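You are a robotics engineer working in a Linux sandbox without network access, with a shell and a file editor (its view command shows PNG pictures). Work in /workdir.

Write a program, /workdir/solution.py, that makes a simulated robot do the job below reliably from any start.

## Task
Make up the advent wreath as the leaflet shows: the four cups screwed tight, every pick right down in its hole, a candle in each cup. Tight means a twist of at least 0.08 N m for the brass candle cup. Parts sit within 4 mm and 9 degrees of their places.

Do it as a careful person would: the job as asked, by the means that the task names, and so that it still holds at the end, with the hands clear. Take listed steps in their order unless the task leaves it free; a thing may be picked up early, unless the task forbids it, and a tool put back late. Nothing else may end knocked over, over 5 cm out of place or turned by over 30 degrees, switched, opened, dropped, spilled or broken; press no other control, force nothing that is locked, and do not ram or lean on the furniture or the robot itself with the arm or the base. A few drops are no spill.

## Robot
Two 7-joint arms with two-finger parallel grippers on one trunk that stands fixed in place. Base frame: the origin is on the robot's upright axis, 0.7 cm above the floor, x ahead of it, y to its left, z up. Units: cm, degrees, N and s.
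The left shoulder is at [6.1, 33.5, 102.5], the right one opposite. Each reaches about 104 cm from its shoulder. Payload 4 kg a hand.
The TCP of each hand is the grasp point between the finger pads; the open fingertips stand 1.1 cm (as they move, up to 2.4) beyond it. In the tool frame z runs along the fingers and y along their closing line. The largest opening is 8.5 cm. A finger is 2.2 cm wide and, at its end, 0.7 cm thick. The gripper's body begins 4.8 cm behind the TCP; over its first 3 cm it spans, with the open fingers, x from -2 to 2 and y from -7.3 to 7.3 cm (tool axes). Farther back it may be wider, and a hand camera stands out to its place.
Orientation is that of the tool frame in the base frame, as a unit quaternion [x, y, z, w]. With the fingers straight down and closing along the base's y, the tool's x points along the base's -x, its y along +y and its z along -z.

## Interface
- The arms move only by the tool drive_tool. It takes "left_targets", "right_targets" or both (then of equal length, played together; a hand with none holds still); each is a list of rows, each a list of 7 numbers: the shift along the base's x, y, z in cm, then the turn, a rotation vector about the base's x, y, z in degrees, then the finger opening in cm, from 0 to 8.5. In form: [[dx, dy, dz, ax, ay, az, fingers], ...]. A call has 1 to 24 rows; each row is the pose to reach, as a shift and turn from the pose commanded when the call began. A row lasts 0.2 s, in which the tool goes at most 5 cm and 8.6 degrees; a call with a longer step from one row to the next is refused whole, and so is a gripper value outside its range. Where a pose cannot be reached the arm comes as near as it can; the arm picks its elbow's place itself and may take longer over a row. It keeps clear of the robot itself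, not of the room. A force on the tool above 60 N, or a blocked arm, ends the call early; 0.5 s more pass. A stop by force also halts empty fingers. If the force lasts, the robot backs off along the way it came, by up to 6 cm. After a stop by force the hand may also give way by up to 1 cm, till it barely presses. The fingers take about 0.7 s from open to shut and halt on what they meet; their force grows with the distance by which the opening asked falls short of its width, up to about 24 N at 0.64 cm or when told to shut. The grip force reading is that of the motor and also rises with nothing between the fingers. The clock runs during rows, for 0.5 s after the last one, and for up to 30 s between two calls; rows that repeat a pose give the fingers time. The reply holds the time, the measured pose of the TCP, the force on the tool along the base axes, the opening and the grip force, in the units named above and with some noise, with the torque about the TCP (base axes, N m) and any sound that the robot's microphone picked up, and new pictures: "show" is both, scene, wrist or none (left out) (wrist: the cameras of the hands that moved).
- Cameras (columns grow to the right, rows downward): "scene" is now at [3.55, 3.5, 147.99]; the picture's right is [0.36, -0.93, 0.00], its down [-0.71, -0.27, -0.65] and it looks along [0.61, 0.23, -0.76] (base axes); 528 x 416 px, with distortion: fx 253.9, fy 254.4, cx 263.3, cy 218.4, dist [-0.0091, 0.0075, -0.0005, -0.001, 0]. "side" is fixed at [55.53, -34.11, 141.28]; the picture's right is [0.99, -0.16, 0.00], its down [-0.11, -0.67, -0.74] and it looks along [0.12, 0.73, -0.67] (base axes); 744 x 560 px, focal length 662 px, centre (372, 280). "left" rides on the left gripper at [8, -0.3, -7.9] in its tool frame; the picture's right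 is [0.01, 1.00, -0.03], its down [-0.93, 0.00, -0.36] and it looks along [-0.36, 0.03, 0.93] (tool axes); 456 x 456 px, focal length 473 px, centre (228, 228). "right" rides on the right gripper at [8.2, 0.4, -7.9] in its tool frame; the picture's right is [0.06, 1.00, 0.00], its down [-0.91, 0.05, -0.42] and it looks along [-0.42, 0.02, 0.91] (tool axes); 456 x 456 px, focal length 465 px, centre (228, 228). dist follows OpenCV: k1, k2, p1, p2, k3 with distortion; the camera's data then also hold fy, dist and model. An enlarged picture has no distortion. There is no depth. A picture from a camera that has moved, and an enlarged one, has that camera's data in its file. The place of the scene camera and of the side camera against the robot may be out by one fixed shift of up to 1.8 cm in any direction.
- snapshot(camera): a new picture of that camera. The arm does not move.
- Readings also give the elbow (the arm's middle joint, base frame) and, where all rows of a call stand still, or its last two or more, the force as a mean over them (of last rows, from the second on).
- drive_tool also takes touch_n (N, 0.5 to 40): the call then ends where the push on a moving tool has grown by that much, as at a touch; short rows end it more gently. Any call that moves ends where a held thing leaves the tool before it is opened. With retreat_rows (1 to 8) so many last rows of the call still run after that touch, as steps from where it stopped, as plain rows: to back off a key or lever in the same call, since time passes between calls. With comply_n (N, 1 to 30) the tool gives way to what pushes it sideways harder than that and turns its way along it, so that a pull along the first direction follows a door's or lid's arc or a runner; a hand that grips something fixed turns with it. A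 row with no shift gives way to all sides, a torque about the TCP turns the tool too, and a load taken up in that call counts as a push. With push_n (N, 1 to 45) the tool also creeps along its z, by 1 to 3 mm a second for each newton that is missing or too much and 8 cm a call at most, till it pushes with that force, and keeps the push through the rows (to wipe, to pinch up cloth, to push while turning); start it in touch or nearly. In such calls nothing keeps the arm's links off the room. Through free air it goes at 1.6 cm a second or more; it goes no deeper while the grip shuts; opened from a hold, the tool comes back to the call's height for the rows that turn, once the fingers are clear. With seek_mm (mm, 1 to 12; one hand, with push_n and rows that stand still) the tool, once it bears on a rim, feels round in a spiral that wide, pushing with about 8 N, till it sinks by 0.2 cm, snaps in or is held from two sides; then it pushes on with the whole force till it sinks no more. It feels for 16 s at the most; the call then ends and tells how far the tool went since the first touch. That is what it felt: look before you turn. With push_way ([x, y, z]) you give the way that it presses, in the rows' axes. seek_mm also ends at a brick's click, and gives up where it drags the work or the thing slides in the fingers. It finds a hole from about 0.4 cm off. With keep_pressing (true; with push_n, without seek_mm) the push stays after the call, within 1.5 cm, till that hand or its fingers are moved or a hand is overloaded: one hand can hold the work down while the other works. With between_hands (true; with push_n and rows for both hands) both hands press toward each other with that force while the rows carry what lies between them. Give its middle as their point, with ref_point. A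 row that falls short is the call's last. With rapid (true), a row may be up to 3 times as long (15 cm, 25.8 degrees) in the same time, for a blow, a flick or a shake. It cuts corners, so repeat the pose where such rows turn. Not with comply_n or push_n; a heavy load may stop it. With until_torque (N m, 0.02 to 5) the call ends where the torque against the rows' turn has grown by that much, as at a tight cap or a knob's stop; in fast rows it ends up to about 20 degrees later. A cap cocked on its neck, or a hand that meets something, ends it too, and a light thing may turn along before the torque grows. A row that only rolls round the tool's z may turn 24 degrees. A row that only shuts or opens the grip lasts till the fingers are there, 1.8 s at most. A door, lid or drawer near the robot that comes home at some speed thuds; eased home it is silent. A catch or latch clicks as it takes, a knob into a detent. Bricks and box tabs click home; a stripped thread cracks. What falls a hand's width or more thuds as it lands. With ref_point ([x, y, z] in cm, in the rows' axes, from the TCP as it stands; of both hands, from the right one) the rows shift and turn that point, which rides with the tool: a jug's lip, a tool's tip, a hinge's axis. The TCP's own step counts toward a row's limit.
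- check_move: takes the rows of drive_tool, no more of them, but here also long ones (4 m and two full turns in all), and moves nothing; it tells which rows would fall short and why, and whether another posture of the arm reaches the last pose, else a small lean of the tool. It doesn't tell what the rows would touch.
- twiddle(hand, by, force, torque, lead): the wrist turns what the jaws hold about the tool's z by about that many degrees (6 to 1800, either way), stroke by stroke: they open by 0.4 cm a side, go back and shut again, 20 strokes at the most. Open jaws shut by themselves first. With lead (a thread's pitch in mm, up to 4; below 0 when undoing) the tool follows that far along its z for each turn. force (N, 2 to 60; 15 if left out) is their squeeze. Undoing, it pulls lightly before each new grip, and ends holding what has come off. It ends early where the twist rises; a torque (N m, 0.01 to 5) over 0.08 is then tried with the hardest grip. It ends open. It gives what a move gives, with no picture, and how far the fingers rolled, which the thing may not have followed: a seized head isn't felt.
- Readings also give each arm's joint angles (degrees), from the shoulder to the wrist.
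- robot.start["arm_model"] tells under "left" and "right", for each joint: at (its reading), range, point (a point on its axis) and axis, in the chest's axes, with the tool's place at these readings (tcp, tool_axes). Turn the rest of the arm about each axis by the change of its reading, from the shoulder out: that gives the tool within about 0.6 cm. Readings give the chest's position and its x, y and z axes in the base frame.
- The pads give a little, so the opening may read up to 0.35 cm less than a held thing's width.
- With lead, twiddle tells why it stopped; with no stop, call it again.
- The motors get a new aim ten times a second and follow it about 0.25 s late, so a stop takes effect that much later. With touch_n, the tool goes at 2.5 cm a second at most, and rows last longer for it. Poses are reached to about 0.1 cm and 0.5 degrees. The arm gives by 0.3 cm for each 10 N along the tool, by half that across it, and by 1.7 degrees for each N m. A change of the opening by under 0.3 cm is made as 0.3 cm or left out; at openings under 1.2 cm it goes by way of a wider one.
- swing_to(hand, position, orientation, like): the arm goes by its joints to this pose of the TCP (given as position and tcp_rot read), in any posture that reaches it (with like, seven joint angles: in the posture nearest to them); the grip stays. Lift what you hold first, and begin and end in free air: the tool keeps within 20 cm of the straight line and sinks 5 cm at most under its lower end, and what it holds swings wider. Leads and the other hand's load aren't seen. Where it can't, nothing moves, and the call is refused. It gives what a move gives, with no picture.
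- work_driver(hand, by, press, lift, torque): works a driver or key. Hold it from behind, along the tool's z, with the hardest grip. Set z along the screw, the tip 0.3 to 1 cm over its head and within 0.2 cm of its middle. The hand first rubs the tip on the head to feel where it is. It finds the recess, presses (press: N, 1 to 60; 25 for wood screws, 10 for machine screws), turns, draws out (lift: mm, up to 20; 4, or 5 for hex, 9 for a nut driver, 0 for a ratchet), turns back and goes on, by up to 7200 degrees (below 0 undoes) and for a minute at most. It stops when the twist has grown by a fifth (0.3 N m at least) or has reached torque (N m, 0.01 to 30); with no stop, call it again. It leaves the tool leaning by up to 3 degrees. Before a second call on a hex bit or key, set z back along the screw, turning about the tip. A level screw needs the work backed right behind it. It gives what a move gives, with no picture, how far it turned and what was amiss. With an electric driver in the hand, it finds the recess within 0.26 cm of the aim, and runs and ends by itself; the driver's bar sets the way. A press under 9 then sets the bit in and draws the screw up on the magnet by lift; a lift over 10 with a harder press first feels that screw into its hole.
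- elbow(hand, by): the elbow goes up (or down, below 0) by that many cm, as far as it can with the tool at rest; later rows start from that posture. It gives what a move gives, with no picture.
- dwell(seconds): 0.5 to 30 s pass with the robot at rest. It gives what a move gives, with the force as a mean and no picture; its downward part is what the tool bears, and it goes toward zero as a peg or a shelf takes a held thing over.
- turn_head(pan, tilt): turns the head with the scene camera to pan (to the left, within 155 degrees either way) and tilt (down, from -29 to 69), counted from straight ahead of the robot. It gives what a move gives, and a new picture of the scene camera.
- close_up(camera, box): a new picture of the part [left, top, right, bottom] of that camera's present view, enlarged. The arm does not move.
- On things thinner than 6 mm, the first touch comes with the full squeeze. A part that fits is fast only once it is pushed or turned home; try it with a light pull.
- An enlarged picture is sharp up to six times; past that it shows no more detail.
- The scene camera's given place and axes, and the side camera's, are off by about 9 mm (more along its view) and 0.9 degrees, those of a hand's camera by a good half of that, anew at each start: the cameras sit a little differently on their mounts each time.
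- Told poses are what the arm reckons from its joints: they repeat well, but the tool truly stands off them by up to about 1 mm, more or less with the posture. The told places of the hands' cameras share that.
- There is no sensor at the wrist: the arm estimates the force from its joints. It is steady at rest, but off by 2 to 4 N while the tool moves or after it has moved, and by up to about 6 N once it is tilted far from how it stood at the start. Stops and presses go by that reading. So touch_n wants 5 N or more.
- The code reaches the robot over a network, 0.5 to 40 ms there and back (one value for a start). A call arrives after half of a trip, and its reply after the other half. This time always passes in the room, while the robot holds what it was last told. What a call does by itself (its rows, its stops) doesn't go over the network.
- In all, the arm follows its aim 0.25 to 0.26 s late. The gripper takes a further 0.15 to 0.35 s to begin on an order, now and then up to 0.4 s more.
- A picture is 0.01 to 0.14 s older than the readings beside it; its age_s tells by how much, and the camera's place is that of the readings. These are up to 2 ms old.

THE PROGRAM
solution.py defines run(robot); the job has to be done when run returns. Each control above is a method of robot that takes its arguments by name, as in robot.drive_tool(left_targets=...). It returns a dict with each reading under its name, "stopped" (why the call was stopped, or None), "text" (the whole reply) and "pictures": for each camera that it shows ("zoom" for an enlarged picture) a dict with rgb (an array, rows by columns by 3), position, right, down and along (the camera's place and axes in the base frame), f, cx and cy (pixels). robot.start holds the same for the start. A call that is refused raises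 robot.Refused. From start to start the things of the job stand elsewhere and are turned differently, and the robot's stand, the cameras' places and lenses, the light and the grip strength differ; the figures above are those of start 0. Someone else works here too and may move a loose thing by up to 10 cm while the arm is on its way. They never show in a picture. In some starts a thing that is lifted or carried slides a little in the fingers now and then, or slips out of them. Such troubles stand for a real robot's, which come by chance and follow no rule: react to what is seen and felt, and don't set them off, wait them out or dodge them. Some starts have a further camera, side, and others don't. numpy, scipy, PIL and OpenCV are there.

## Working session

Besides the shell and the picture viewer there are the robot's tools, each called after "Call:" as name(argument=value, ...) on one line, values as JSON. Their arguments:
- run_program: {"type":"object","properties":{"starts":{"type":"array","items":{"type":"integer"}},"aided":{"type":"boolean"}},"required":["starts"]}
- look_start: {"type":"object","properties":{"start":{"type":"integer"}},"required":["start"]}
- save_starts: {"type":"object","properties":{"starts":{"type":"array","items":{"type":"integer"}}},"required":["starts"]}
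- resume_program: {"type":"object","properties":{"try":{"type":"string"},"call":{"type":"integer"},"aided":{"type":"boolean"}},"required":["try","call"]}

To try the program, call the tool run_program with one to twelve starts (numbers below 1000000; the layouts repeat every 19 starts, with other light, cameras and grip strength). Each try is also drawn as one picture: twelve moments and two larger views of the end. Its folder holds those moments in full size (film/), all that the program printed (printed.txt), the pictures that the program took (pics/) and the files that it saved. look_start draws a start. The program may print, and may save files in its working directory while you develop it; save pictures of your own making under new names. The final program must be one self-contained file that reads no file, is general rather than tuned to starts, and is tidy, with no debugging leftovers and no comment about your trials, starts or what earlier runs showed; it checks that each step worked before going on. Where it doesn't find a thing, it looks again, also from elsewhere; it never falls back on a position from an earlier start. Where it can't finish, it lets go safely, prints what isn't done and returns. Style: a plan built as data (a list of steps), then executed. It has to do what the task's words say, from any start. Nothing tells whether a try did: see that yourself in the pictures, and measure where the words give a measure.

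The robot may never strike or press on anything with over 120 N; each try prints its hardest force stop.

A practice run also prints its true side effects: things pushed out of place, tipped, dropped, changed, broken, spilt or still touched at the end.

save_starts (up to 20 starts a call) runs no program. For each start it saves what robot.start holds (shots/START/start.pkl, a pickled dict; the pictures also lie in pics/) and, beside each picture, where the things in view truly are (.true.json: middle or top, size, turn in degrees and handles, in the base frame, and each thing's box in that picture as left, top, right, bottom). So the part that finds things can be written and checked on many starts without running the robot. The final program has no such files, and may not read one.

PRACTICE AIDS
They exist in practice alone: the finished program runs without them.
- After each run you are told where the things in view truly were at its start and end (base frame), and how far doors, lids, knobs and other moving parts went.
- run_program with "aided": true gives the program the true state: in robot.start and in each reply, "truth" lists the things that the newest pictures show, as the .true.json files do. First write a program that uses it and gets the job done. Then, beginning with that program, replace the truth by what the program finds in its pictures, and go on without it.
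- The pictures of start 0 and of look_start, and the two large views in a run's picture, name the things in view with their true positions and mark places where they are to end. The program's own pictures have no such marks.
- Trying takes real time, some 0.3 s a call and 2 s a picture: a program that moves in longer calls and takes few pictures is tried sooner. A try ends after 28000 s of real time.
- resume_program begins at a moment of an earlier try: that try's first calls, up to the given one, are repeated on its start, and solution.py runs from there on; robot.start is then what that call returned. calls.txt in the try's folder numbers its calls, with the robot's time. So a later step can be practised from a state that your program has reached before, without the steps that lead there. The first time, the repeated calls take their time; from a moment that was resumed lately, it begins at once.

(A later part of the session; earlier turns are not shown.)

```bash
cd /workdir && cat src/e_job.py
```

```text
# ---------------------------------------------------------------- the job
TRIES = 10              # for each step of the plan
MOST_TOUCHES = 50       # in feeling for a seat
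# Where to look for parts: (distance from the slice's middle, angle from the leaflet's side).
LOOKOUTS = [(24, 70), (24, 122), (18, 180), (22, -125), (22, -70)]
FURTHER_LOOKOUTS = [(0, 0), (14, -45), (34, -90), (32, -140), (28, 180), (16, -155), (16, 150),
                    (36, 140), (38, 105), (38, 70), (16, 95), (14, 45)]


@dataclass(frozen=True)
class Hold:
    """How things were when the fingers had just closed on a part."""
    pose: Pose
    load: Part
    view: View


class Job:
    def __init__(self, robot):
        readings = dict(robot.start)
        self.arms = [Arm(robot, name, readings) for name in ("left", "right")]
        self.arm = self.arms[0]     # the one at work; the other waits at home
        self.has_side_camera = "side" in robot.start["pictures"]
        self.bench = None
        self.hold = None
        self.turned = 0.0           # how far the cup that was taken last has been screwed on
        self.snags = []             # where parts were when they were gone for

    def carry_out(self, action, *arguments):
        """Does one step of the plan, trying anew after a setback; tells whether it is done."""
        for attempt in range(TRIES):
            try:
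                if attempt:
                    self.recover()
                getattr(self, action)(*arguments)
                return True
            except Setback as setback:
                print(f"{action}: {setback}")
        return False

    def recover(self):
        """Empties the hand, then looks anew at where it was and at the slice."""
        if self.bench:
            spot = np.r_[self.arm.pose.place[:2], self.bench.slice.centre[2]]
            self.empty_hand()
            self.go_home()
            if all(arm.wood_colour is not None for arm in self.arms):
                self.bench.note(self.look_at_slice())
                self.look_round([spot], lambda: True)

    def finish(self):
        if self.bench:
            for action in (self.empty_hand, self.put_down_here, self.go_home):
                try:
                    action()
                except Setback as setback:
                    print(f"{action.__name__}: {setback}")

    # ---- getting about
    @property
    def working_arm_first(self):
        return sorted(self.arms, key=lambda arm: arm is not self.arm)

    def nearest_arm(self, spot):
        return min(self.arms, key=lambda arm: norm(spot - arm.shoulder) - 6 * (arm is self.arm))

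    def travel(self, goal, ignore=None):
        """Goes up, across and down to the pose, no higher than it takes to clear everything."""
        arm, bench, options = self.arm, self.bench.without(ignore) if ignore else self.bench, []
        for extra in np.arange(0, 21, 1.5):
            height = max(arm.pose.place[2], goal.place[2]) + extra
            start, end = [arm.raised(pose, height - pose.place[2]) for pose in (arm.pose, goal)]
            way = np.array([pose.apply(arm.bulk()) for pose in arm.line(start, end, 1.5)])
            room = bench.clearance(way).min()
            options.append((min(room, 1.4) - 0.02 * extra, start, end))
            if room > 1.4:
                break
        arm.move(*max(options, key=lambda option: option[0])[1:], goal)

    def is_wound_up(self):
        """Whether the arm's joints have strayed far from the plain elbow-up posture."""
        return abs(self.arm.reading("joint angles") - self.arm.posture(self.arm.pose)).max() > 45

    def go_home(self):
        if norm(self.arm.pose.place - self.arm.home.place) > 1:
            try:
                self.travel(self.arm.home)
            except Setback:
                if self.bench.clearance(self.arm.pose.apply(self.arm.bulk())) < 6:
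                    raise
                self.arm.swing_home()
        if self.is_wound_up():
            self.arm.swing_home()

    def use(self, arm):
        if arm is not self.arm or self.is_wound_up():
            self.go_home()
        self.arm = arm

    # ---- looking
    def look_at(self, target, distance, other=None):
        """A picture of the target from above, by the working hand if it can get there."""
        for further, arm in product((0, 5, 10), self.working_arm_first):
            pose = plan_view(self.bench, arm, target, distance + further, other)
            if pose:
                if arm is not self.arm:
                    self.use(arm)
                arm.opening = MAX_OPENING
                self.travel(pose)
                return arm.look()
        raise Setback("neither hand can look there")

    def look_at_slice(self, radius=0.0, angle=0.0):
        """A picture of the slice round that point of it; its place is brought up to date."""
        for distance, aside in [(34, 0), (42, 0), *product([42], circle(9, 3))]:
            view = self.look_at(self.bench.slice.at(radius, angle) + aside, distance)
            if self.bench.relocate(view, self.bench.slice.centre, 15):
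                return view
        raise Setback("the slice is out of sight")

    def look_round(self, spots, wanted):
        """Looks for parts at one spot after another, for as long as that is wanted."""
        for spot in spots:
            if not wanted():
                break
            if plan_view(self.bench, self.nearest_arm(spot), spot, 38):
                self.use(self.nearest_arm(spot))
                self.bench.note(self.look_at(spot, 38))

    def hunt(self, kinds, lookouts):
        spots = [self.bench.slice.at(*lookout) for lookout in lookouts]
        self.look_round(spots, lambda: any(map(self.bench.lacks, kinds)))

    def inspect(self, part):
        """The part as two close pictures show it."""
        wood = self.bench.slice
        first = self.look_at(part.middle, 20)
        views = [first, self.look_at(part.middle, 20, first)]
        self.bench.note(first)
        self.bench.forget(part)
        levels = wood.table_height + wood.scale * np.array([0, 0.5, 1, 1.5]) * SLICE_THICKNESS
        for pixel in sorted(blobs(first, part), key=lambda pixel: norm(pixel - first.centre))[:2]:
            found = recognise(views, part, pixel, levels)
            if found and all(norm(found.middle - other.middle) > 2 for other in self.bench.seated):
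                self.bench.add(found)
                if norm(found.middle - part.middle) < 5:
                    return found
        raise Setback(f"the {part.kind} is no longer where it was")

    # ---- the steps that find things
    def wide_views(self):
        """Pictures of the whole table from one camera and direction after another."""
        yield "scene", self.arm.call("snapshot", camera="scene")
        if self.has_side_camera:
            yield "side", self.arm.call("snapshot", camera="side")
        for pan in (0, 30, -30):
            yield "scene", self.arm.call("turn_head", pan=pan, tilt=48)
        for arm, inward in product(self.arms, (20, 50)):
            arm.move(Pose(arm.home.place + [6, 0, 14], tool_axes(-arm.side * inward, 60)))
            try:
                yield arm.name, arm.call("snapshot", camera=arm.name)
            finally:
                arm.move(arm.home)

    def find_slice(self):
        for arm in self.arms:
            arm.swing_home()
        with closing(self.wide_views()) as replies:
            for camera, reply in replies:
                view = View.of(reply["pictures"][camera])
                for near in view.on_level(warm_patches(view), WORK_HEIGHT):
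                    if view.pixels_per_cm(near) < 1:
                        continue
                    zoom = self.arm.call("close_up", camera=camera, box=view.box_round(near, 15))
                    wood = spot_slice(View.of(zoom["pictures"]["zoom"]), near)
                    if wood:
                        self.bench = Bench(wood)
                        return
        raise Setback("no camera shows the slice")

    def gauge_slice(self, hand):
        """Measures the slice, the leaflet and the hand's own camera by looks from all sides."""
        self.use(next(arm for arm in self.arms if arm.name == hand))
        arm, bench, sightings = self.arm, self.bench, []
        for aside, tilt, roll, distance in ((0, 24, 0, 42), (0, 24, 70, 30), (0, 24, -70, 30),
                                            (0, 50, 0, 26), (40, 30, 0, 23), (-40, 30, 0, 23)):
            azimuth = arm.bearing(bench.slice.centre) + aside
            target = bench.slice.centre + 3 * bool(roll) * heading(azimuth + roll)
            pose = arm.viewpoint(target, distance, tool_axes(azimuth, tilt, roll))
            self.travel(arm.leaned_into_reach(pose, target))
            picture = arm.picture()
            holes = sight_holes(picture, bench.slice)
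            if holes:
                sightings.append((picture, *holes))
            elif not sightings:
                self.go_home()
                self.find_slice()
                raise Setback("the slice was not under the hand")
            bench.slice, correction, misfit = adjust(sightings, bench.slice)
            views = [replace(view, pose=view.pose @ correction) for view, _, _ in sightings]
            colour = wood_colour(views, bench.slice)
            views = [replace(view, wood=colour) for view in views]
            bench.leaflet = find_leaflet(views, bench.slice) or bench.leaflet
        if len(sightings) < 5 or misfit > 1.5:
            raise Setback("the pictures of the slice do not agree")
        arm.correction, arm.wood_colour = correction, colour

    def survey(self):
        """Finds the loose parts, their racks and the leaflet's ends."""
        bench, wood = self.bench, self.bench.slice
        back = azimuth_of(bench.leaflet.axes[:, 0] if bench.leaflet else wood.centre)
        bench.slice = replace(wood, yaw=back + wrap(wood.yaw - back, 90.0))
        views = [self.look_at(wood.centre, 38)]
        for distance, angle in LOOKOUTS[::-1]:
            spot = wood.centre + distance * heading(back + angle)
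            self.use(self.nearest_arm(spot))
            views.append(self.look_at(spot, 38))
        bench.leaflet = find_leaflet(views, wood) or bench.leaflet
        for view in views:
            bench.note(view)
        self.hunt(SHAPES, FURTHER_LOOKOUTS)
        bench.spare_spots = [np.r_[part.foot[:2], wood.table_height] for part in bench.loose
                             if part.kind == "cup" and norm(part.foot - wood.centre) < 26]

    # ---- handling one part
    def grip(self, part, pose, width):
        arm = self.arm
        arm.opening = width + part.leeway
        self.travel(pose.shifted(4.5 * UP), part)
        views = [arm.look()]
        now = fitted(part, views, SLIDE)
        if norm(now.middle - part.middle) > 0.7 or not is_there(views, now):
            raise Setback(f"the {part.kind} has been moved")
        if arm.feel(pose, 0.5) and norm(arm.pose.place - pose.place) > 0.5:
            raise Setback(f"the fingers met something on their way to the {part.kind}")
        arm.fingers(0)
        if not 0.75 < arm.width / width < 1.2:
            raise Setback(f"the fingers did not close on the {part.kind}")

    def take(self, part, transfer):
        arm = self.arm
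        self.grip(part, transfer.take, transfer.width)
        arm.load = part.moved(arm.pose.inverse())
        arm.load.foot[1] = part.moved(transfer.take.inverse()).foot[1]
        self.hold, self.turned = Hold(arm.pose, arm.load, arm.look()), 0.0
        self.bench.forget(part)
        arm.move(arm.pose.shifted(3.5 * UP), step=0.7)
        self.check_hold()

    def check_hold(self):
        """Sees how the part sits in the fingers now, and returns the picture."""
        arm, load, view = self.arm, self.hold.load, self.arm.look()
        slid = 0 if load.unseen_slide else slippage(self.hold.view, view, load.moved(arm.pose))
        arm.load = load.shifted(-slid * UP @ arm.pose.axes)
        if slid > 0.65:
            raise Setback(f"the {arm.load.kind} has slid in the fingers")
        return view

    def over(self, place, axes):
        """The tool's pose with these axes that has the held part's foot at that place."""
        return Pose(place - axes @ self.arm.load.foot, axes)

    def put_down(self, *poses):
        """Sets the held part down at the first of these poses of the tool that it goes down to."""
        arm = self.arm
        for pose in poses:
            self.travel(pose.shifted(3 * UP))
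            arm.feel(pose.shifted(-0.5 * UP), 0.15)
            if (arm.pose.place - pose.place)[2] < 1:
                break
        self.bench.add(arm.held)
        arm.let_go()

    def put_down_here(self):
        arm = self.arm
        if arm.load:
            drop = arm.held.lowest - self.bench.slice.table_height
            arm.feel(arm.pose.shifted(-drop * UP), 0.3)
            arm.let_go()

    def empty_hand(self):
        """Puts a held part back where it was taken, or else on a spare spot."""
        arm = self.arm
        if arm.load:
            was = self.hold.load.moved(self.hold.pose)
            back, *spares = [self.over(part.foot, self.hold.pose.axes)
                             for part in (was, *map(was.put_on, self.bench.free_spots()))]
            arm.move(arm.raised(arm.pose, 3), step=1)
            self.put_down(back, *[pose for pose in spares if np.isfinite(arm.strain(pose))])
        elif arm.opening < MAX_OPENING:
            arm.let_go()

    def sight_seat(self, seat, pose):
        """Measures the seat anew from close by, with the hand that holds its part."""
        bench = self.bench
        place = bench.slice.at(seat.radius, seat.angle)
        marks = np.array([mark for _, mark in bench.marks()])
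        mark = marks[np.argmin(norm(marks - place) + 0.1 * norm(marks - bench.slice.centre))]
        lookout = plan_sighting(bench, self.arm, pose, mark + max(0, 2 * seat.height) * UP)
        if lookout:
            self.travel(lookout)
            if not bench.relocate(self.check_hold(), place, 2):
                raise Setback("the slice has been moved")

    def probe(self, pose, hover, lowest):
        """Lowers the tool gently between these heights over the pose; tells where it stops."""
        arm = self.arm
        start = pose.shifted(hover * UP)
        arm.move(arm.pose.shifted(max(0, (start.place - arm.pose.place)[2]) * UP), start)
        arm.feel(pose.shifted(lowest * UP), 0.07)
        return (arm.held.foot - pose.apply(arm.load.foot))[2]

    def insert(self, seat, axes):
        """Feels for the seat with the held part, pushes it home and tells how deep it went.

        The first touch is made off centre, to learn the height of the seat's rim."""
        arm, goal = self.arm, self.bench.slice.seated(seat)
        depth = goal.scale * seat.depth
        hover, sink = depth + 1.5 + goal.unseen_slide, 0.4 * seat.depth
        self.travel(self.over(goal.foot + (hover + 0.5) * UP, axes))
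        self.check_hold()
        home = self.over(goal.foot, axes)
        rims = 2 * [self.probe(home.shifted(0.55 * axes[:, 1]), hover, depth - 1.2)]
        search = Search(np.cross(UP, axes[:, 1]), norm(goal.middle - goal.foot))
        for _ in range(MOST_TOUCHES):
            aim, rim = home.shifted(search.likeliest()), median_high(rims)
            height = self.probe(aim, max(rim, rims[-1]) + 0.4, rim - sink - 0.15)
            if height < rim - sink:
                arm.feel(aim.shifted((rim - depth - 0.9) * UP), 0.15, force=9)
                return rim - (arm.held.foot - goal.foot)[2]
            search.missed(arm.held.foot - goal.foot)
            rims.append(height)
        raise Setback(f"{seat} does not go in")

    def release_into(self, seat, sunk):
        part = self.bench.slice.seated(seat)
        self.bench.add(part)
        self.arm.let_go()
        if sunk < part.scale * seat.depth - 0.6:
            raise Setback(f"{seat} may not be right down")
        if not self.looks_right(seat):
            raise Setback(f"{seat} does not look right")
        self.bench.forget(part)

    def next_part(self, seat):
        """The part to take next: one that is in the way on the slice, else the handiest."""
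        def rank(part):
            snags = sum(norm(part.middle - snag) < 2 for snag in self.snags)
            astray = self.bench.slice.is_under(part.middle)
            return snags // 2, not astray, not part.upright, norm(part.foot[:2])

        self.hunt([seat.kind], LOOKOUTS + FURTHER_LOOKOUTS)
        parts = [part for part in self.bench.loose if part.kind == seat.kind]
        if not parts:
            raise Setback(f"no {seat.kind} is to be found")
        part = min(parts, key=rank)
        self.snags.append(part.middle)
        return part

    # ---- the steps that build the wreath
    def place(self, seat):
        bench = self.bench
        for _ in range(4):
            part, goal = self.next_part(seat), bench.slice.seated(seat)
            rough = plan_transfer(bench.without(part), self.arms, part, goal)
            self.use(rough.arm if rough else self.arm)
            part = self.inspect(part)
            if bench.holds(seat, part):
                bench.forget(part)
                break
            transfer = plan_handling(bench, self.working_arm_first, part, goal)
            if not transfer:
                raise Setback(f"there is no way to grip the {seat.kind}")
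            if transfer.arm is not self.arm:
                self.use(transfer.arm)
            self.take(part, transfer)
            if transfer.goal is goal:
                self.sight_seat(seat, transfer.give)
                self.release_into(seat, self.insert(seat, transfer.give.axes))
                break
            self.put_down(self.over(transfer.goal.foot, transfer.give.axes))
        else:
            raise Setback(f"the {seat.kind} does not stay as it is put down")
        bench.filled.append(seat)

    def looks_right(self, seat):
        """Whether a look from above, or else one from aside, shows the part in its seat."""
        return any(self.bench.shows_filled(self.look_at_slice(seat.radius * out, seat.angle), seat)
                   for out in (0.5, 1.0))

    def tighten(self, seat):
        self.make_sure([seat])
        cup = self.bench.slice.seated(replace(seat, height=THREAD_LENGTH))
        strokes = replace(plan_strokes(self.bench, self.arms, cup), turned=self.turned)
        self.use(strokes.arm)
        self.grip(cup, strokes.pose(0), cup.width)
        try:
            strokes.run_down()
        finally:
            self.turned = min(strokes.turned, LEAST_TURNING)
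        self.arm.let_go()
        if not self.looks_right(seat):
            raise Setback(f"{seat} has come off its stud")

    def make_sure(self, seats):
        """Places anew each of these parts that a fresh look does not show in its seat."""
        bench, view = self.bench, self.look_at_slice()
        for seat in [seat for seat in seats if seat in bench.filled]:
            if not (bench.shows_filled(view, seat) or self.looks_right(seat)):
                bench.filled.remove(seat)
                bench.add(bench.slice.seated(seat))
        for seat in seats:
            if seat not in bench.filled:
                self.place(seat)

    def check_wreath(self):
        self.make_sure(PICKS + CANDLES)


def run(robot):
    job, steps = Job(robot), list(PLAN)
    while steps and job.carry_out(*steps[0]):
        steps.pop(0)
    job.finish()
    for step in steps:
        print("Not done:", *step)
    if not steps:
        print("The wreath is made up.")
```

```bash
cd /workdir && cat src/b4_bench.py src/d_grips.py
```

```text
# ---------------------------------------------------------------- the things on the table
class Bench:
    """What is known of the slice, the parts, their racks and the leaflet."""

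    def __init__(self, wood):
        self.slice = wood
        self.leaflet = None
        self.loose = []         # the parts that are in no seat
        self.filled = []        # the seats that hold their part
        self.spare_spots = []   # places on the table that a part can be put down on
        cells = np.mgrid[-50:50:0.5, -50:50:0.5].T
        self.map_points = wood.centre[:2] + cells
        self.rack_map = np.zeros(cells.shape[:2], np.float32)
        self.rack_distance = self.rack_map + 50

    @property
    def seated(self):
        return [self.slice.seated(seat) for seat in self.filled]

    def lacks(self, kind):
        """Whether fewer parts of that kind are known than the wreath takes."""
        known = [part.kind for part in self.loose + self.filled]
        return known.count(kind) < [seat.kind for seat in CUPS + PICKS + CANDLES].count(kind)

    def forget(self, part):
        """Drops the loose parts that are where this one is."""
        self.loose = [other for other in self.loose if part.distance(other.middle) > 0.5]

    def add(self, part):
        self.forget(part)
        self.loose.append(part)

    def without(self, part):
        """The bench as it is once that part has been taken away."""
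        bench = copy(self)
        bench.forget(part)
        bench.filled = [seat for seat, other in zip(self.filled, self.seated)
                        if norm(other.middle - part.middle) > 1]
        return bench

    # ---- room
    def leaflet_distance(self, points):
        """How far the points are from the leaflet and from the wall behind it."""
        if self.leaflet is None:
            return np.full(points.shape[:-1], np.inf)
        back, side, up = np.moveaxis(self.leaflet.inverse().apply(points), -1, 0)
        lean = np.radians(LEAFLET_LEAN)
        sheet = np.maximum(up * np.sin(lean) - back * np.cos(lean), abs(side) - LEAFLET_WIDTH / 2)
        return np.minimum(sheet, LEAFLET_HEIGHT * np.tan(lean) + 3 - back)

    def clearance(self, points):
        """The least room round each cloud of points."""
        wood, height = self.slice, points[..., 2]
        from_racks = sample(self.rack_distance, 2 * (points[..., :2] - self.map_points[0, 0]))
        room = np.min([
            self.leaflet_distance(points) - 0.7,
            height - wood.table_height + 0.5,
            cylinder_distance(norm((points - wood.centre)[..., :2]), height, wood.radius,
                              0, wood.centre[2] - 0.5),
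            cylinder_distance(from_racks, height, 0.3, 0, wood.table_height + RACK_HEIGHT - 0.5),
        ], axis=0)
        for part in self.loose + self.seated:
            near = norm(points - part.middle) < 12
            if near.any():
                room[near] = np.minimum(room[near], part.distance(points[near]))
        return room.min(axis=-1)

    def free_spots(self):
        """The spare spots that nothing is on, the roomiest first."""
        rooms = self.clearance(np.reshape(self.spare_spots, (-1, 1, 3)) + circle(3.5, 12) + 2 * UP)
        return [self.spare_spots[i] for i in np.argsort(-rooms) if rooms[i] > 0]

    # ---- learning from pictures
    def note(self, view):
        """Takes in the loose parts and the racks that the picture shows."""
        wood = self.slice
        self.loose = [part for part in self.loose
                      if not in_sight(view, part) or coverage(view, part) @ [-0.25, 1] > 0]
        known = self.seated + [part for part in self.loose if is_there([view], part)]
        taken = view.mask(part.skin() for part in known)
        for kind in SHAPES:
            like = Part(kind, wood.scale, view.on_level(view.centre, wood.table_height))
            for pixel in blobs(view, like):
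                spot = view.on_level(pixel, wood.centre[2])
                if taken[int(pixel[1]), int(pixel[0])] or not glitters_like(kind, [view], spot):
                    continue
                higher = view.on_level(pixel, spot[2] + norm(like.middle - like.foot))
                on_slice = wood.is_under(spot) or wood.is_under(higher)
                level = wood.centre[2] if on_slice else wood.table_height + 0.3
                part = recognise([view], like, pixel, [level])
                if part and in_sight(view, part) and self.leaflet_distance(part.middle) > 0:
                    taken |= view.mask([part.skin()])
                    self.add(part)
        self.note_racks(view, view.clear * (1 - taken))

    def note_racks(self, view, bare):
        top = np.full(self.rack_map.shape, self.slice.table_height + RACK_HEIGHT)
        pixels = view.project(np.dstack([self.map_points, top]))
        news = sample(view.stuff["rack"], pixels) - 0.5 - self.rack_map
        self.rack_map += 0.5 * sample(bare, pixels) * news
        racks = cv2.morphologyEx(np.uint8(self.rack_map > 0), cv2.MORPH_OPEN, disc(3))
        self.rack_distance = np.minimum(cv2.distanceTransform(1 - racks, cv2.DIST_L2, 5), 100) / 2

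    def marks(self):
        """The kinds and places of what tells how the slice lies: empty holes, cups and boxwood."""
        marks = [("hole", seat) for seat in PICKS if seat not in self.filled]
        marks += [(seat.kind, seat) for seat in self.filled if seat.kind in ("cup", "boxwood")]
        return [(kind, self.slice.at(seat.radius, seat.angle)) for kind, seat in marks]

    def marks_seen(self, view, near):
        dots = dark_dots(view, 2 * HOLE_RADIUS * view.pixels_per_cm(near))[:30]
        seen = [("hole", place) for place in view.on_level(dots, self.slice.centre[2])]
        for kind in ("cup", "boxwood"):
            guesses = [part for part in self.seated if part.kind == kind]
            for like in guesses[:1]:
                guesses += [rested(like, view, pixel, [like.foot[2]])[0]
                            for pixel in blobs(view, like)]
            for part in (fitted(guess, [view], SLIDE) for guess in guesses):
                new = all(norm(part.foot - place) > 1.5 for other, place in seen if other == kind)
                if new and in_sight(view, part, 0.4) and sharpness([view], part) > 0.6:
                    seen.append((kind, part.foot))
        return seen

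    def relocate(self, view, focus, reach):
        """Brings the slice's place up to date; tells whether it was seen within that reach."""
        (kinds, marks), (seen_kinds, seen) = [
            (np.array([kind for kind, _ in found], str),
             np.reshape([place for _, place in found], (-1, 3)))
            for found in (self.marks(), self.marks_seen(view, focus))]
        wood, count = realigned(self.slice, marks, seen, kinds[:, None] == seen_kinds, focus)
        found = (count >= max(1, 0.5 * view.shows(marks).sum() - 1)
                 and norm(wood.centre - self.slice.centre) < reach)
        if found:
            self.slice = wood
        return found

    def holds(self, seat, part):
        """Whether the part stands right in that seat."""
        miss = part.middle - self.slice.seated(seat).middle
        return angle_between(part.axis, UP) < 9 and norm(miss[:2]) < 0.45 and abs(miss[2]) < 0.6

    def shows_filled(self, view, seat):
        part = fitted(self.slice.seated(seat), [view], SLIDE)
        return is_there([view], part) and self.holds(seat, part)

# ---------------------------------------------------------------- grips, strokes and viewpoints
LEAST_TURNING, MOST_TURNING = 720, 2200     # a cup gets tight somewhere between these
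PROOF_ANGLE = 45                            # one and a half of its facets


@dataclass(frozen=True)
class Transfer:
    """A way to take a part with one hand and to bring it to its goal."""
    cost: float
    arm: Arm
    take: Pose
    give: Pose
    width: float
    goal: Part


def by_flange(part, tilt):
    """Fingers that come from a cup's underside can only take it by its flange."""
    return part.kind == "cup" and abs(tilt) > 115


def grip_pose(part, azimuth, tilt):
    """The tool holding the part, with its fingers leaning by the tilt from the part's axis."""
    axes = turn(swing(UP, part.axis)) @ tool_axes(azimuth, tilt)
    point, inset = part.middle, 1.3 if part.kind == "candle" else 1.0
    if part.kind == "cup":
        inset = 0.7
        over_flange = 0 if by_flange(part, tilt) else 0.2 + abs(part.axis @ axes) @ [1.1, 0, inset]
        point = part.at(FLANGE_HEIGHT) + over_flange * part.axis
    fingertip = point[2] + inset * axes[2, 2] - 1.1 * abs(axes[2, 0])
    off_ground = 0 if part.upright else max(0, part.lowest + 0.35 - fingertip)
    return Pose(point + off_ground * UP - axes[:, 2] * (fingertip_reach(part.width) - inset), axes)


def room_for(bench, poses, opening):
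    """The room round the hand as it comes down to each of the poses."""
    points = np.array([pose.apply(hand_points(opening)) for pose in poses])
    return bench.clearance(np.hstack([points, points + 2 * UP]))


def crampedness(room):
    return 60 * max(0, 0.8 - room) ** 2 if room > -0.1 else np.inf


def best_grip(bench, arm, part, tilt, opening):
    """The cost and the pose of the handiest grip with that tilt."""
    first, step = (bench.slice.yaw, 9) if abs(part.axis[2]) > 0.8 else (azimuth_of(part.axis), 180)
    poses = [grip_pose(part, first + angle, tilt) for angle in range(0, 360, step)]
    options = [(max(arm.strain(pose), arm.strain(pose.shifted(6 * UP))), pose) for pose in poses]
    best = (np.inf, None)
    for strain, pose in sorted(options, key=lambda option: option[0]):
        if strain >= best[0]:
            break
        cost = strain + crampedness(room_for(bench, [pose], opening)[0])
        if cost < best[0]:
            best = (cost, pose)
    return best


def plan_transfer(bench, arms, part, goal, tilts=range(-55, 56, 5)):
    """The handiest way to bring the part to its goal, or None."""
    best = None
    if bench.clearance(goal.skin() + 2.2 * UP * goal.upright) < -0.3:
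        return None
    for tilt, arm in product(sorted(tilts, key=abs), arms):
        base = (tilt / 28) ** 2 * (1 if tilt >= 0 else 2) * goal.upright
        if best and base > best.cost:
            continue
        width = 2 * part.radius if by_flange(part, tilt) else part.width
        taking, take = best_grip(bench, arm, part, tilt, width + part.leeway)
        giving, give = best_grip(bench, arm, goal, tilt, width + 1.0) if take else (0, None)
        if give and not (best and best.cost < base + taking + giving):
            best = Transfer(base + taking + giving, arm, take, give, width, goal)
    return best


def plan_regrip(bench, arms, part, goal):
    """A way to put the part down so that it can then be brought to its goal, or None."""
    axes = [UP] if part.kind in ("cup", "candle") else []
    lying = turn(SHAPES[part.kind].rests[0] * np.cross(UP, circle(1.0, 12))) @ UP
    axes += sorted(lying, key=lambda axis: axis @ goal.foot)
    for axis, spot in product(axes, bench.free_spots()):
        rest = replace(part, axis=axis).put_on(spot)
        first = plan_transfer(bench, arms, part, rest, range(-170, 171, 10))
        if first and plan_transfer(bench, arms, rest, goal):
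            return first
    return None


def loose_grip(part, point, axes):
    """The tool with these axes round that point of the part, and the width that it closes on."""
    across, along, _ = ((part.skin(24) - point) @ axes).T
    ends = np.percentile(along[abs(across) < 1.4], [0, 100])
    width = np.ptp(ends)
    pose = Pose(point + axes @ [0, ends.mean(), 1.0 - fingertip_reach(width)], axes)
    too_low = part.lowest + 0.3 - pose.apply(finger_points(width))[..., 2].min()
    return pose.shifted(np.clip(too_low, 0, 0.6) * UP), width


def plan_rescue(bench, arms, part):
    """A way to lift the part out of a tight spot, closing on it in any direction, or None."""
    rests = [part.put_on(spot) for spot in bench.free_spots() if part.distance(spot) > 2]
    best = None
    for point, azimuth, lean in product(part.anchors, range(0, 360, 15),
                                        [0 * UP, *circle(12, 6), *circle(26, 12), *circle(40, 12)]):
        take, width = loose_grip(part, point, turn(lean) @ tool_axes(azimuth))
        arm = min(arms, key=lambda arm: arm.strain(take))
        cost = arm.strain(take) + 3 * width
        if cost > (best.cost if best else 50) or width > 1.6 * part.width:
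            continue
        cost += crampedness(room_for(bench, [take], width + part.leeway)[0])
        for rest in rests if np.isfinite(cost) else []:
            give = take.shifted(rest.foot - part.foot)
            room = min(room_for(bench, [give], width + 1)[0], bench.clearance(rest.skin()))
            total = cost + arm.strain(give) + crampedness(room)
            if total < (best.cost if best else np.inf):
                best = Transfer(total, arm, take, give, width, rest)
    return best


def plan_handling(bench, arms, part, goal):
    """The part's next move toward its goal, by the first arm if it can, or None."""
    bench = bench.without(part)
    return (plan_transfer(bench, arms[:1], part, goal) or plan_transfer(bench, arms[1:], part, goal)
            or plan_regrip(bench, arms, part, goal) or plan_rescue(bench, arms, part))


@dataclass
class Strokes:
    """Turns a cup clockwise about its own axis, whichever way the fingers lean."""
    arm: Arm
    cup: Part
    start: Pose
    sweep: float            # of one stroke
    turned: float = 0.0     # since the cup was set on its stud
    angle: float = 0.0      # within the present stroke
    idle_twists: list = field(default_factory=list)     # torque readings with no load

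    def pose(self, angle, lift=0.0):
        sunk = min(THREAD_PITCH * self.turned / 360, THREAD_LENGTH)
        return self.start.turned(-angle * UP, self.cup.foot).shifted((lift - sunk) * UP)

    def arc(self, end, lift=0.0):
        pace = 120 / max(15, self.start.lean)
        count = int(np.ceil(abs(end - self.angle) / pace))
        return [self.pose(angle, lift) for angle in np.linspace(self.angle, end, count + 1)]

    def turn_to(self, end, **options):
        arm = self.arm
        arm.follow(self.arc(end) + [self.pose(end)], **options)
        now = arm.lean_and_twist(self.start)[1] - arm.lean_and_twist(arm.aim)[1]
        self.turned, self.angle = self.turned + max(now - self.angle, 1), now
        if arm.width < 0.75 * self.cup.width:
            raise Setback("the fingers have slipped off the cup")

    def regrip(self):
        self.arm.fingers(self.cup.width + 2.0)
        self.arm.follow(self.arc(0, lift=0.4) + 2 * [self.pose(0)])
        self.arm.fingers(0)
        self.angle = 0.0

    def stands_fast(self):
        """Twists on in small steps, and tells whether the cup withstands that.

        A tight cup pries the jaws apart with its facets, which takes about 0.2 N m,
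        or else it resists with so much that the noisy torque reading is sure to show it."""
        arm, narrowest, idle, loads = self.arm, self.arm.width, np.median(self.idle_twists), []
        for angle in np.arange(self.angle + 5, self.sweep + 1, 5):
            self.turn_to(angle)
            narrowest = min(narrowest, arm.width)
            loads.append(arm.twist - idle)
            if arm.width > narrowest + 0.06 or sum(loads[-3:]) > 1:
                return True
            if 5 * len(loads) >= PROOF_ANGLE and sum(loads[-2:]) < 0.3:
                break
        self.idle_twists += list(idle + loads)
        return False

    def run_down(self):
        while self.turned < MOST_TURNING:
            nearly_down = self.turned >= LEAST_TURNING
            if self.sweep - self.angle < (PROOF_ANGLE if nearly_down else 15):
                self.regrip()
            self.idle_twists.append(self.arm.twist)
            if nearly_down and self.stands_fast():
                return
            self.turn_to(self.sweep, until_torque=0.2 if nearly_down else 0.35)
            if self.turned < LEAST_TURNING:
                self.idle_twists.append(self.arm.twist)
        raise Setback("the cup does not get tight")


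def plan_strokes(bench, arms, cup):
    """The strokes with the widest sweep and the least lean that there is room for."""
    bench, options = bench.without(cup), []
    for arm, tilt in product(arms, range(0, 46, 5)):
        widest = 130 if tilt <= 10 else 70
        angles = np.arange(-widest, widest + 1, 10.0)
        poses = [grip_pose(cup, arm.bearing(cup.foot) + angle, tilt) for angle in angles]
        free = room_for(bench, poses, cup.width + 2.0) > 0.4
        free &= [np.isfinite(arm.strain(pose.shifted(2 * unit(pose.wrist - arm.shoulder))))
                 and np.isfinite(arm.strain(pose.shifted(5 * UP))) for pose in poses]
        start = angles[~free & (angles >= 0)].min(initial=widest + 10) - 10
        end = angles[~free & (angles <= 0)].max(initial=-widest - 10) + 10
        if start - end > PROOF_ANGLE:
            cost = 600 / (start - end) + (tilt / 20) ** 2
            options.append((cost, Strokes(arm, cup, poses[list(angles).index(start)], start - end)))
    if not options:
        raise Setback("there is no room to turn the cup")
    return min(options, key=lambda option: option[0])[1]


def first_clear(bench, arm, options, room):
    """The clear poses among the (cost, pose) options, the cheapest first."""
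    for cost, pose in sorted(options, key=lambda option: option[0]):
        if np.isfinite(cost) and bench.clearance(pose.apply(arm.bulk())) > room:
            yield pose


def plan_view(bench, arm, target, distance, other=None):
    """A pose from which the hand looks down at the target; well apart from the other view."""
    options = []
    for aside, tilt, roll in product(range(-60, 61, 30), range(-16, 57, 8), range(-90, 91, 45)):
        pose = arm.viewpoint(target, distance, tool_axes(arm.bearing(target) + aside, tilt, roll))
        way = arm.camera(pose).axes[:, 2]
        cost = (angle_between(way, -UP) / (25 if other else 10)) ** 2 + 0.5 * arm.strain(pose)
        if other:
            cost += ((angle_between(way, other.pose.axes[:, 2]) - 32) / 7) ** 2
        options.append((cost, pose))
    return next(first_clear(bench, arm, options, 2.0), None)


def plan_sighting(bench, arm, pose, target):
    """A pose near this one from which the camera sees the target past the held part, or None."""
    options = []
    for offset in product(range(-3, 7, 3), range(-6, 7, 2), range(6, 23, 2)):
        there = Pose(target - pose.axes @ offset, pose.axes)
        way = there.place - pose.place
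        options.append((way[2] + 0.3 * norm(way), arm.leaned_into_reach(there, target)))
    for there in first_clear(bench, arm, options, 1.2):
        view = arm.view_from(there)
        if (angle_between(view.pose.place - target, UP) < 50 and np.isfinite(arm.strain(there))
                and view.shows(target + np.vstack([circle(2.4, 8), circle(1, 4)])).all()):
            return there
    return None


class Search:
    """Keeps the odds of where a seat truly is, as an offset from where it was seen."""

    def __init__(self, along, lever):
        """A part that swings in the fingers takes its foot along that way, by that lever."""
        cells = np.mgrid[-1.2:1.21:0.04, -1.2:1.21:0.04].T
        self.offsets = np.dstack([cells, np.zeros(cells.shape[:2])])
        local = self.offsets @ np.array([along, np.cross(UP, along)]).T
        self.odds = sum(share / np.prod(spread) * np.exp(-0.5 * norm(local / spread) ** 2)
                        for share, spread in ((0.7, (0.12, 0.1)), (0.15, (0.3, 0.3)),
                                              (0.15, (0.15 + 0.06 * lever, 0.12))))

    def likeliest(self):
        catch = blurred(self.odds, 1.5)
        return self.offsets[np.unravel_index(catch.argmax(), catch.shape)]

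    def missed(self, offset):
        self.odds *= 1 - 0.9 * np.exp(-(norm((self.offsets - offset)[..., :2]) / 0.11) ** 3)
```

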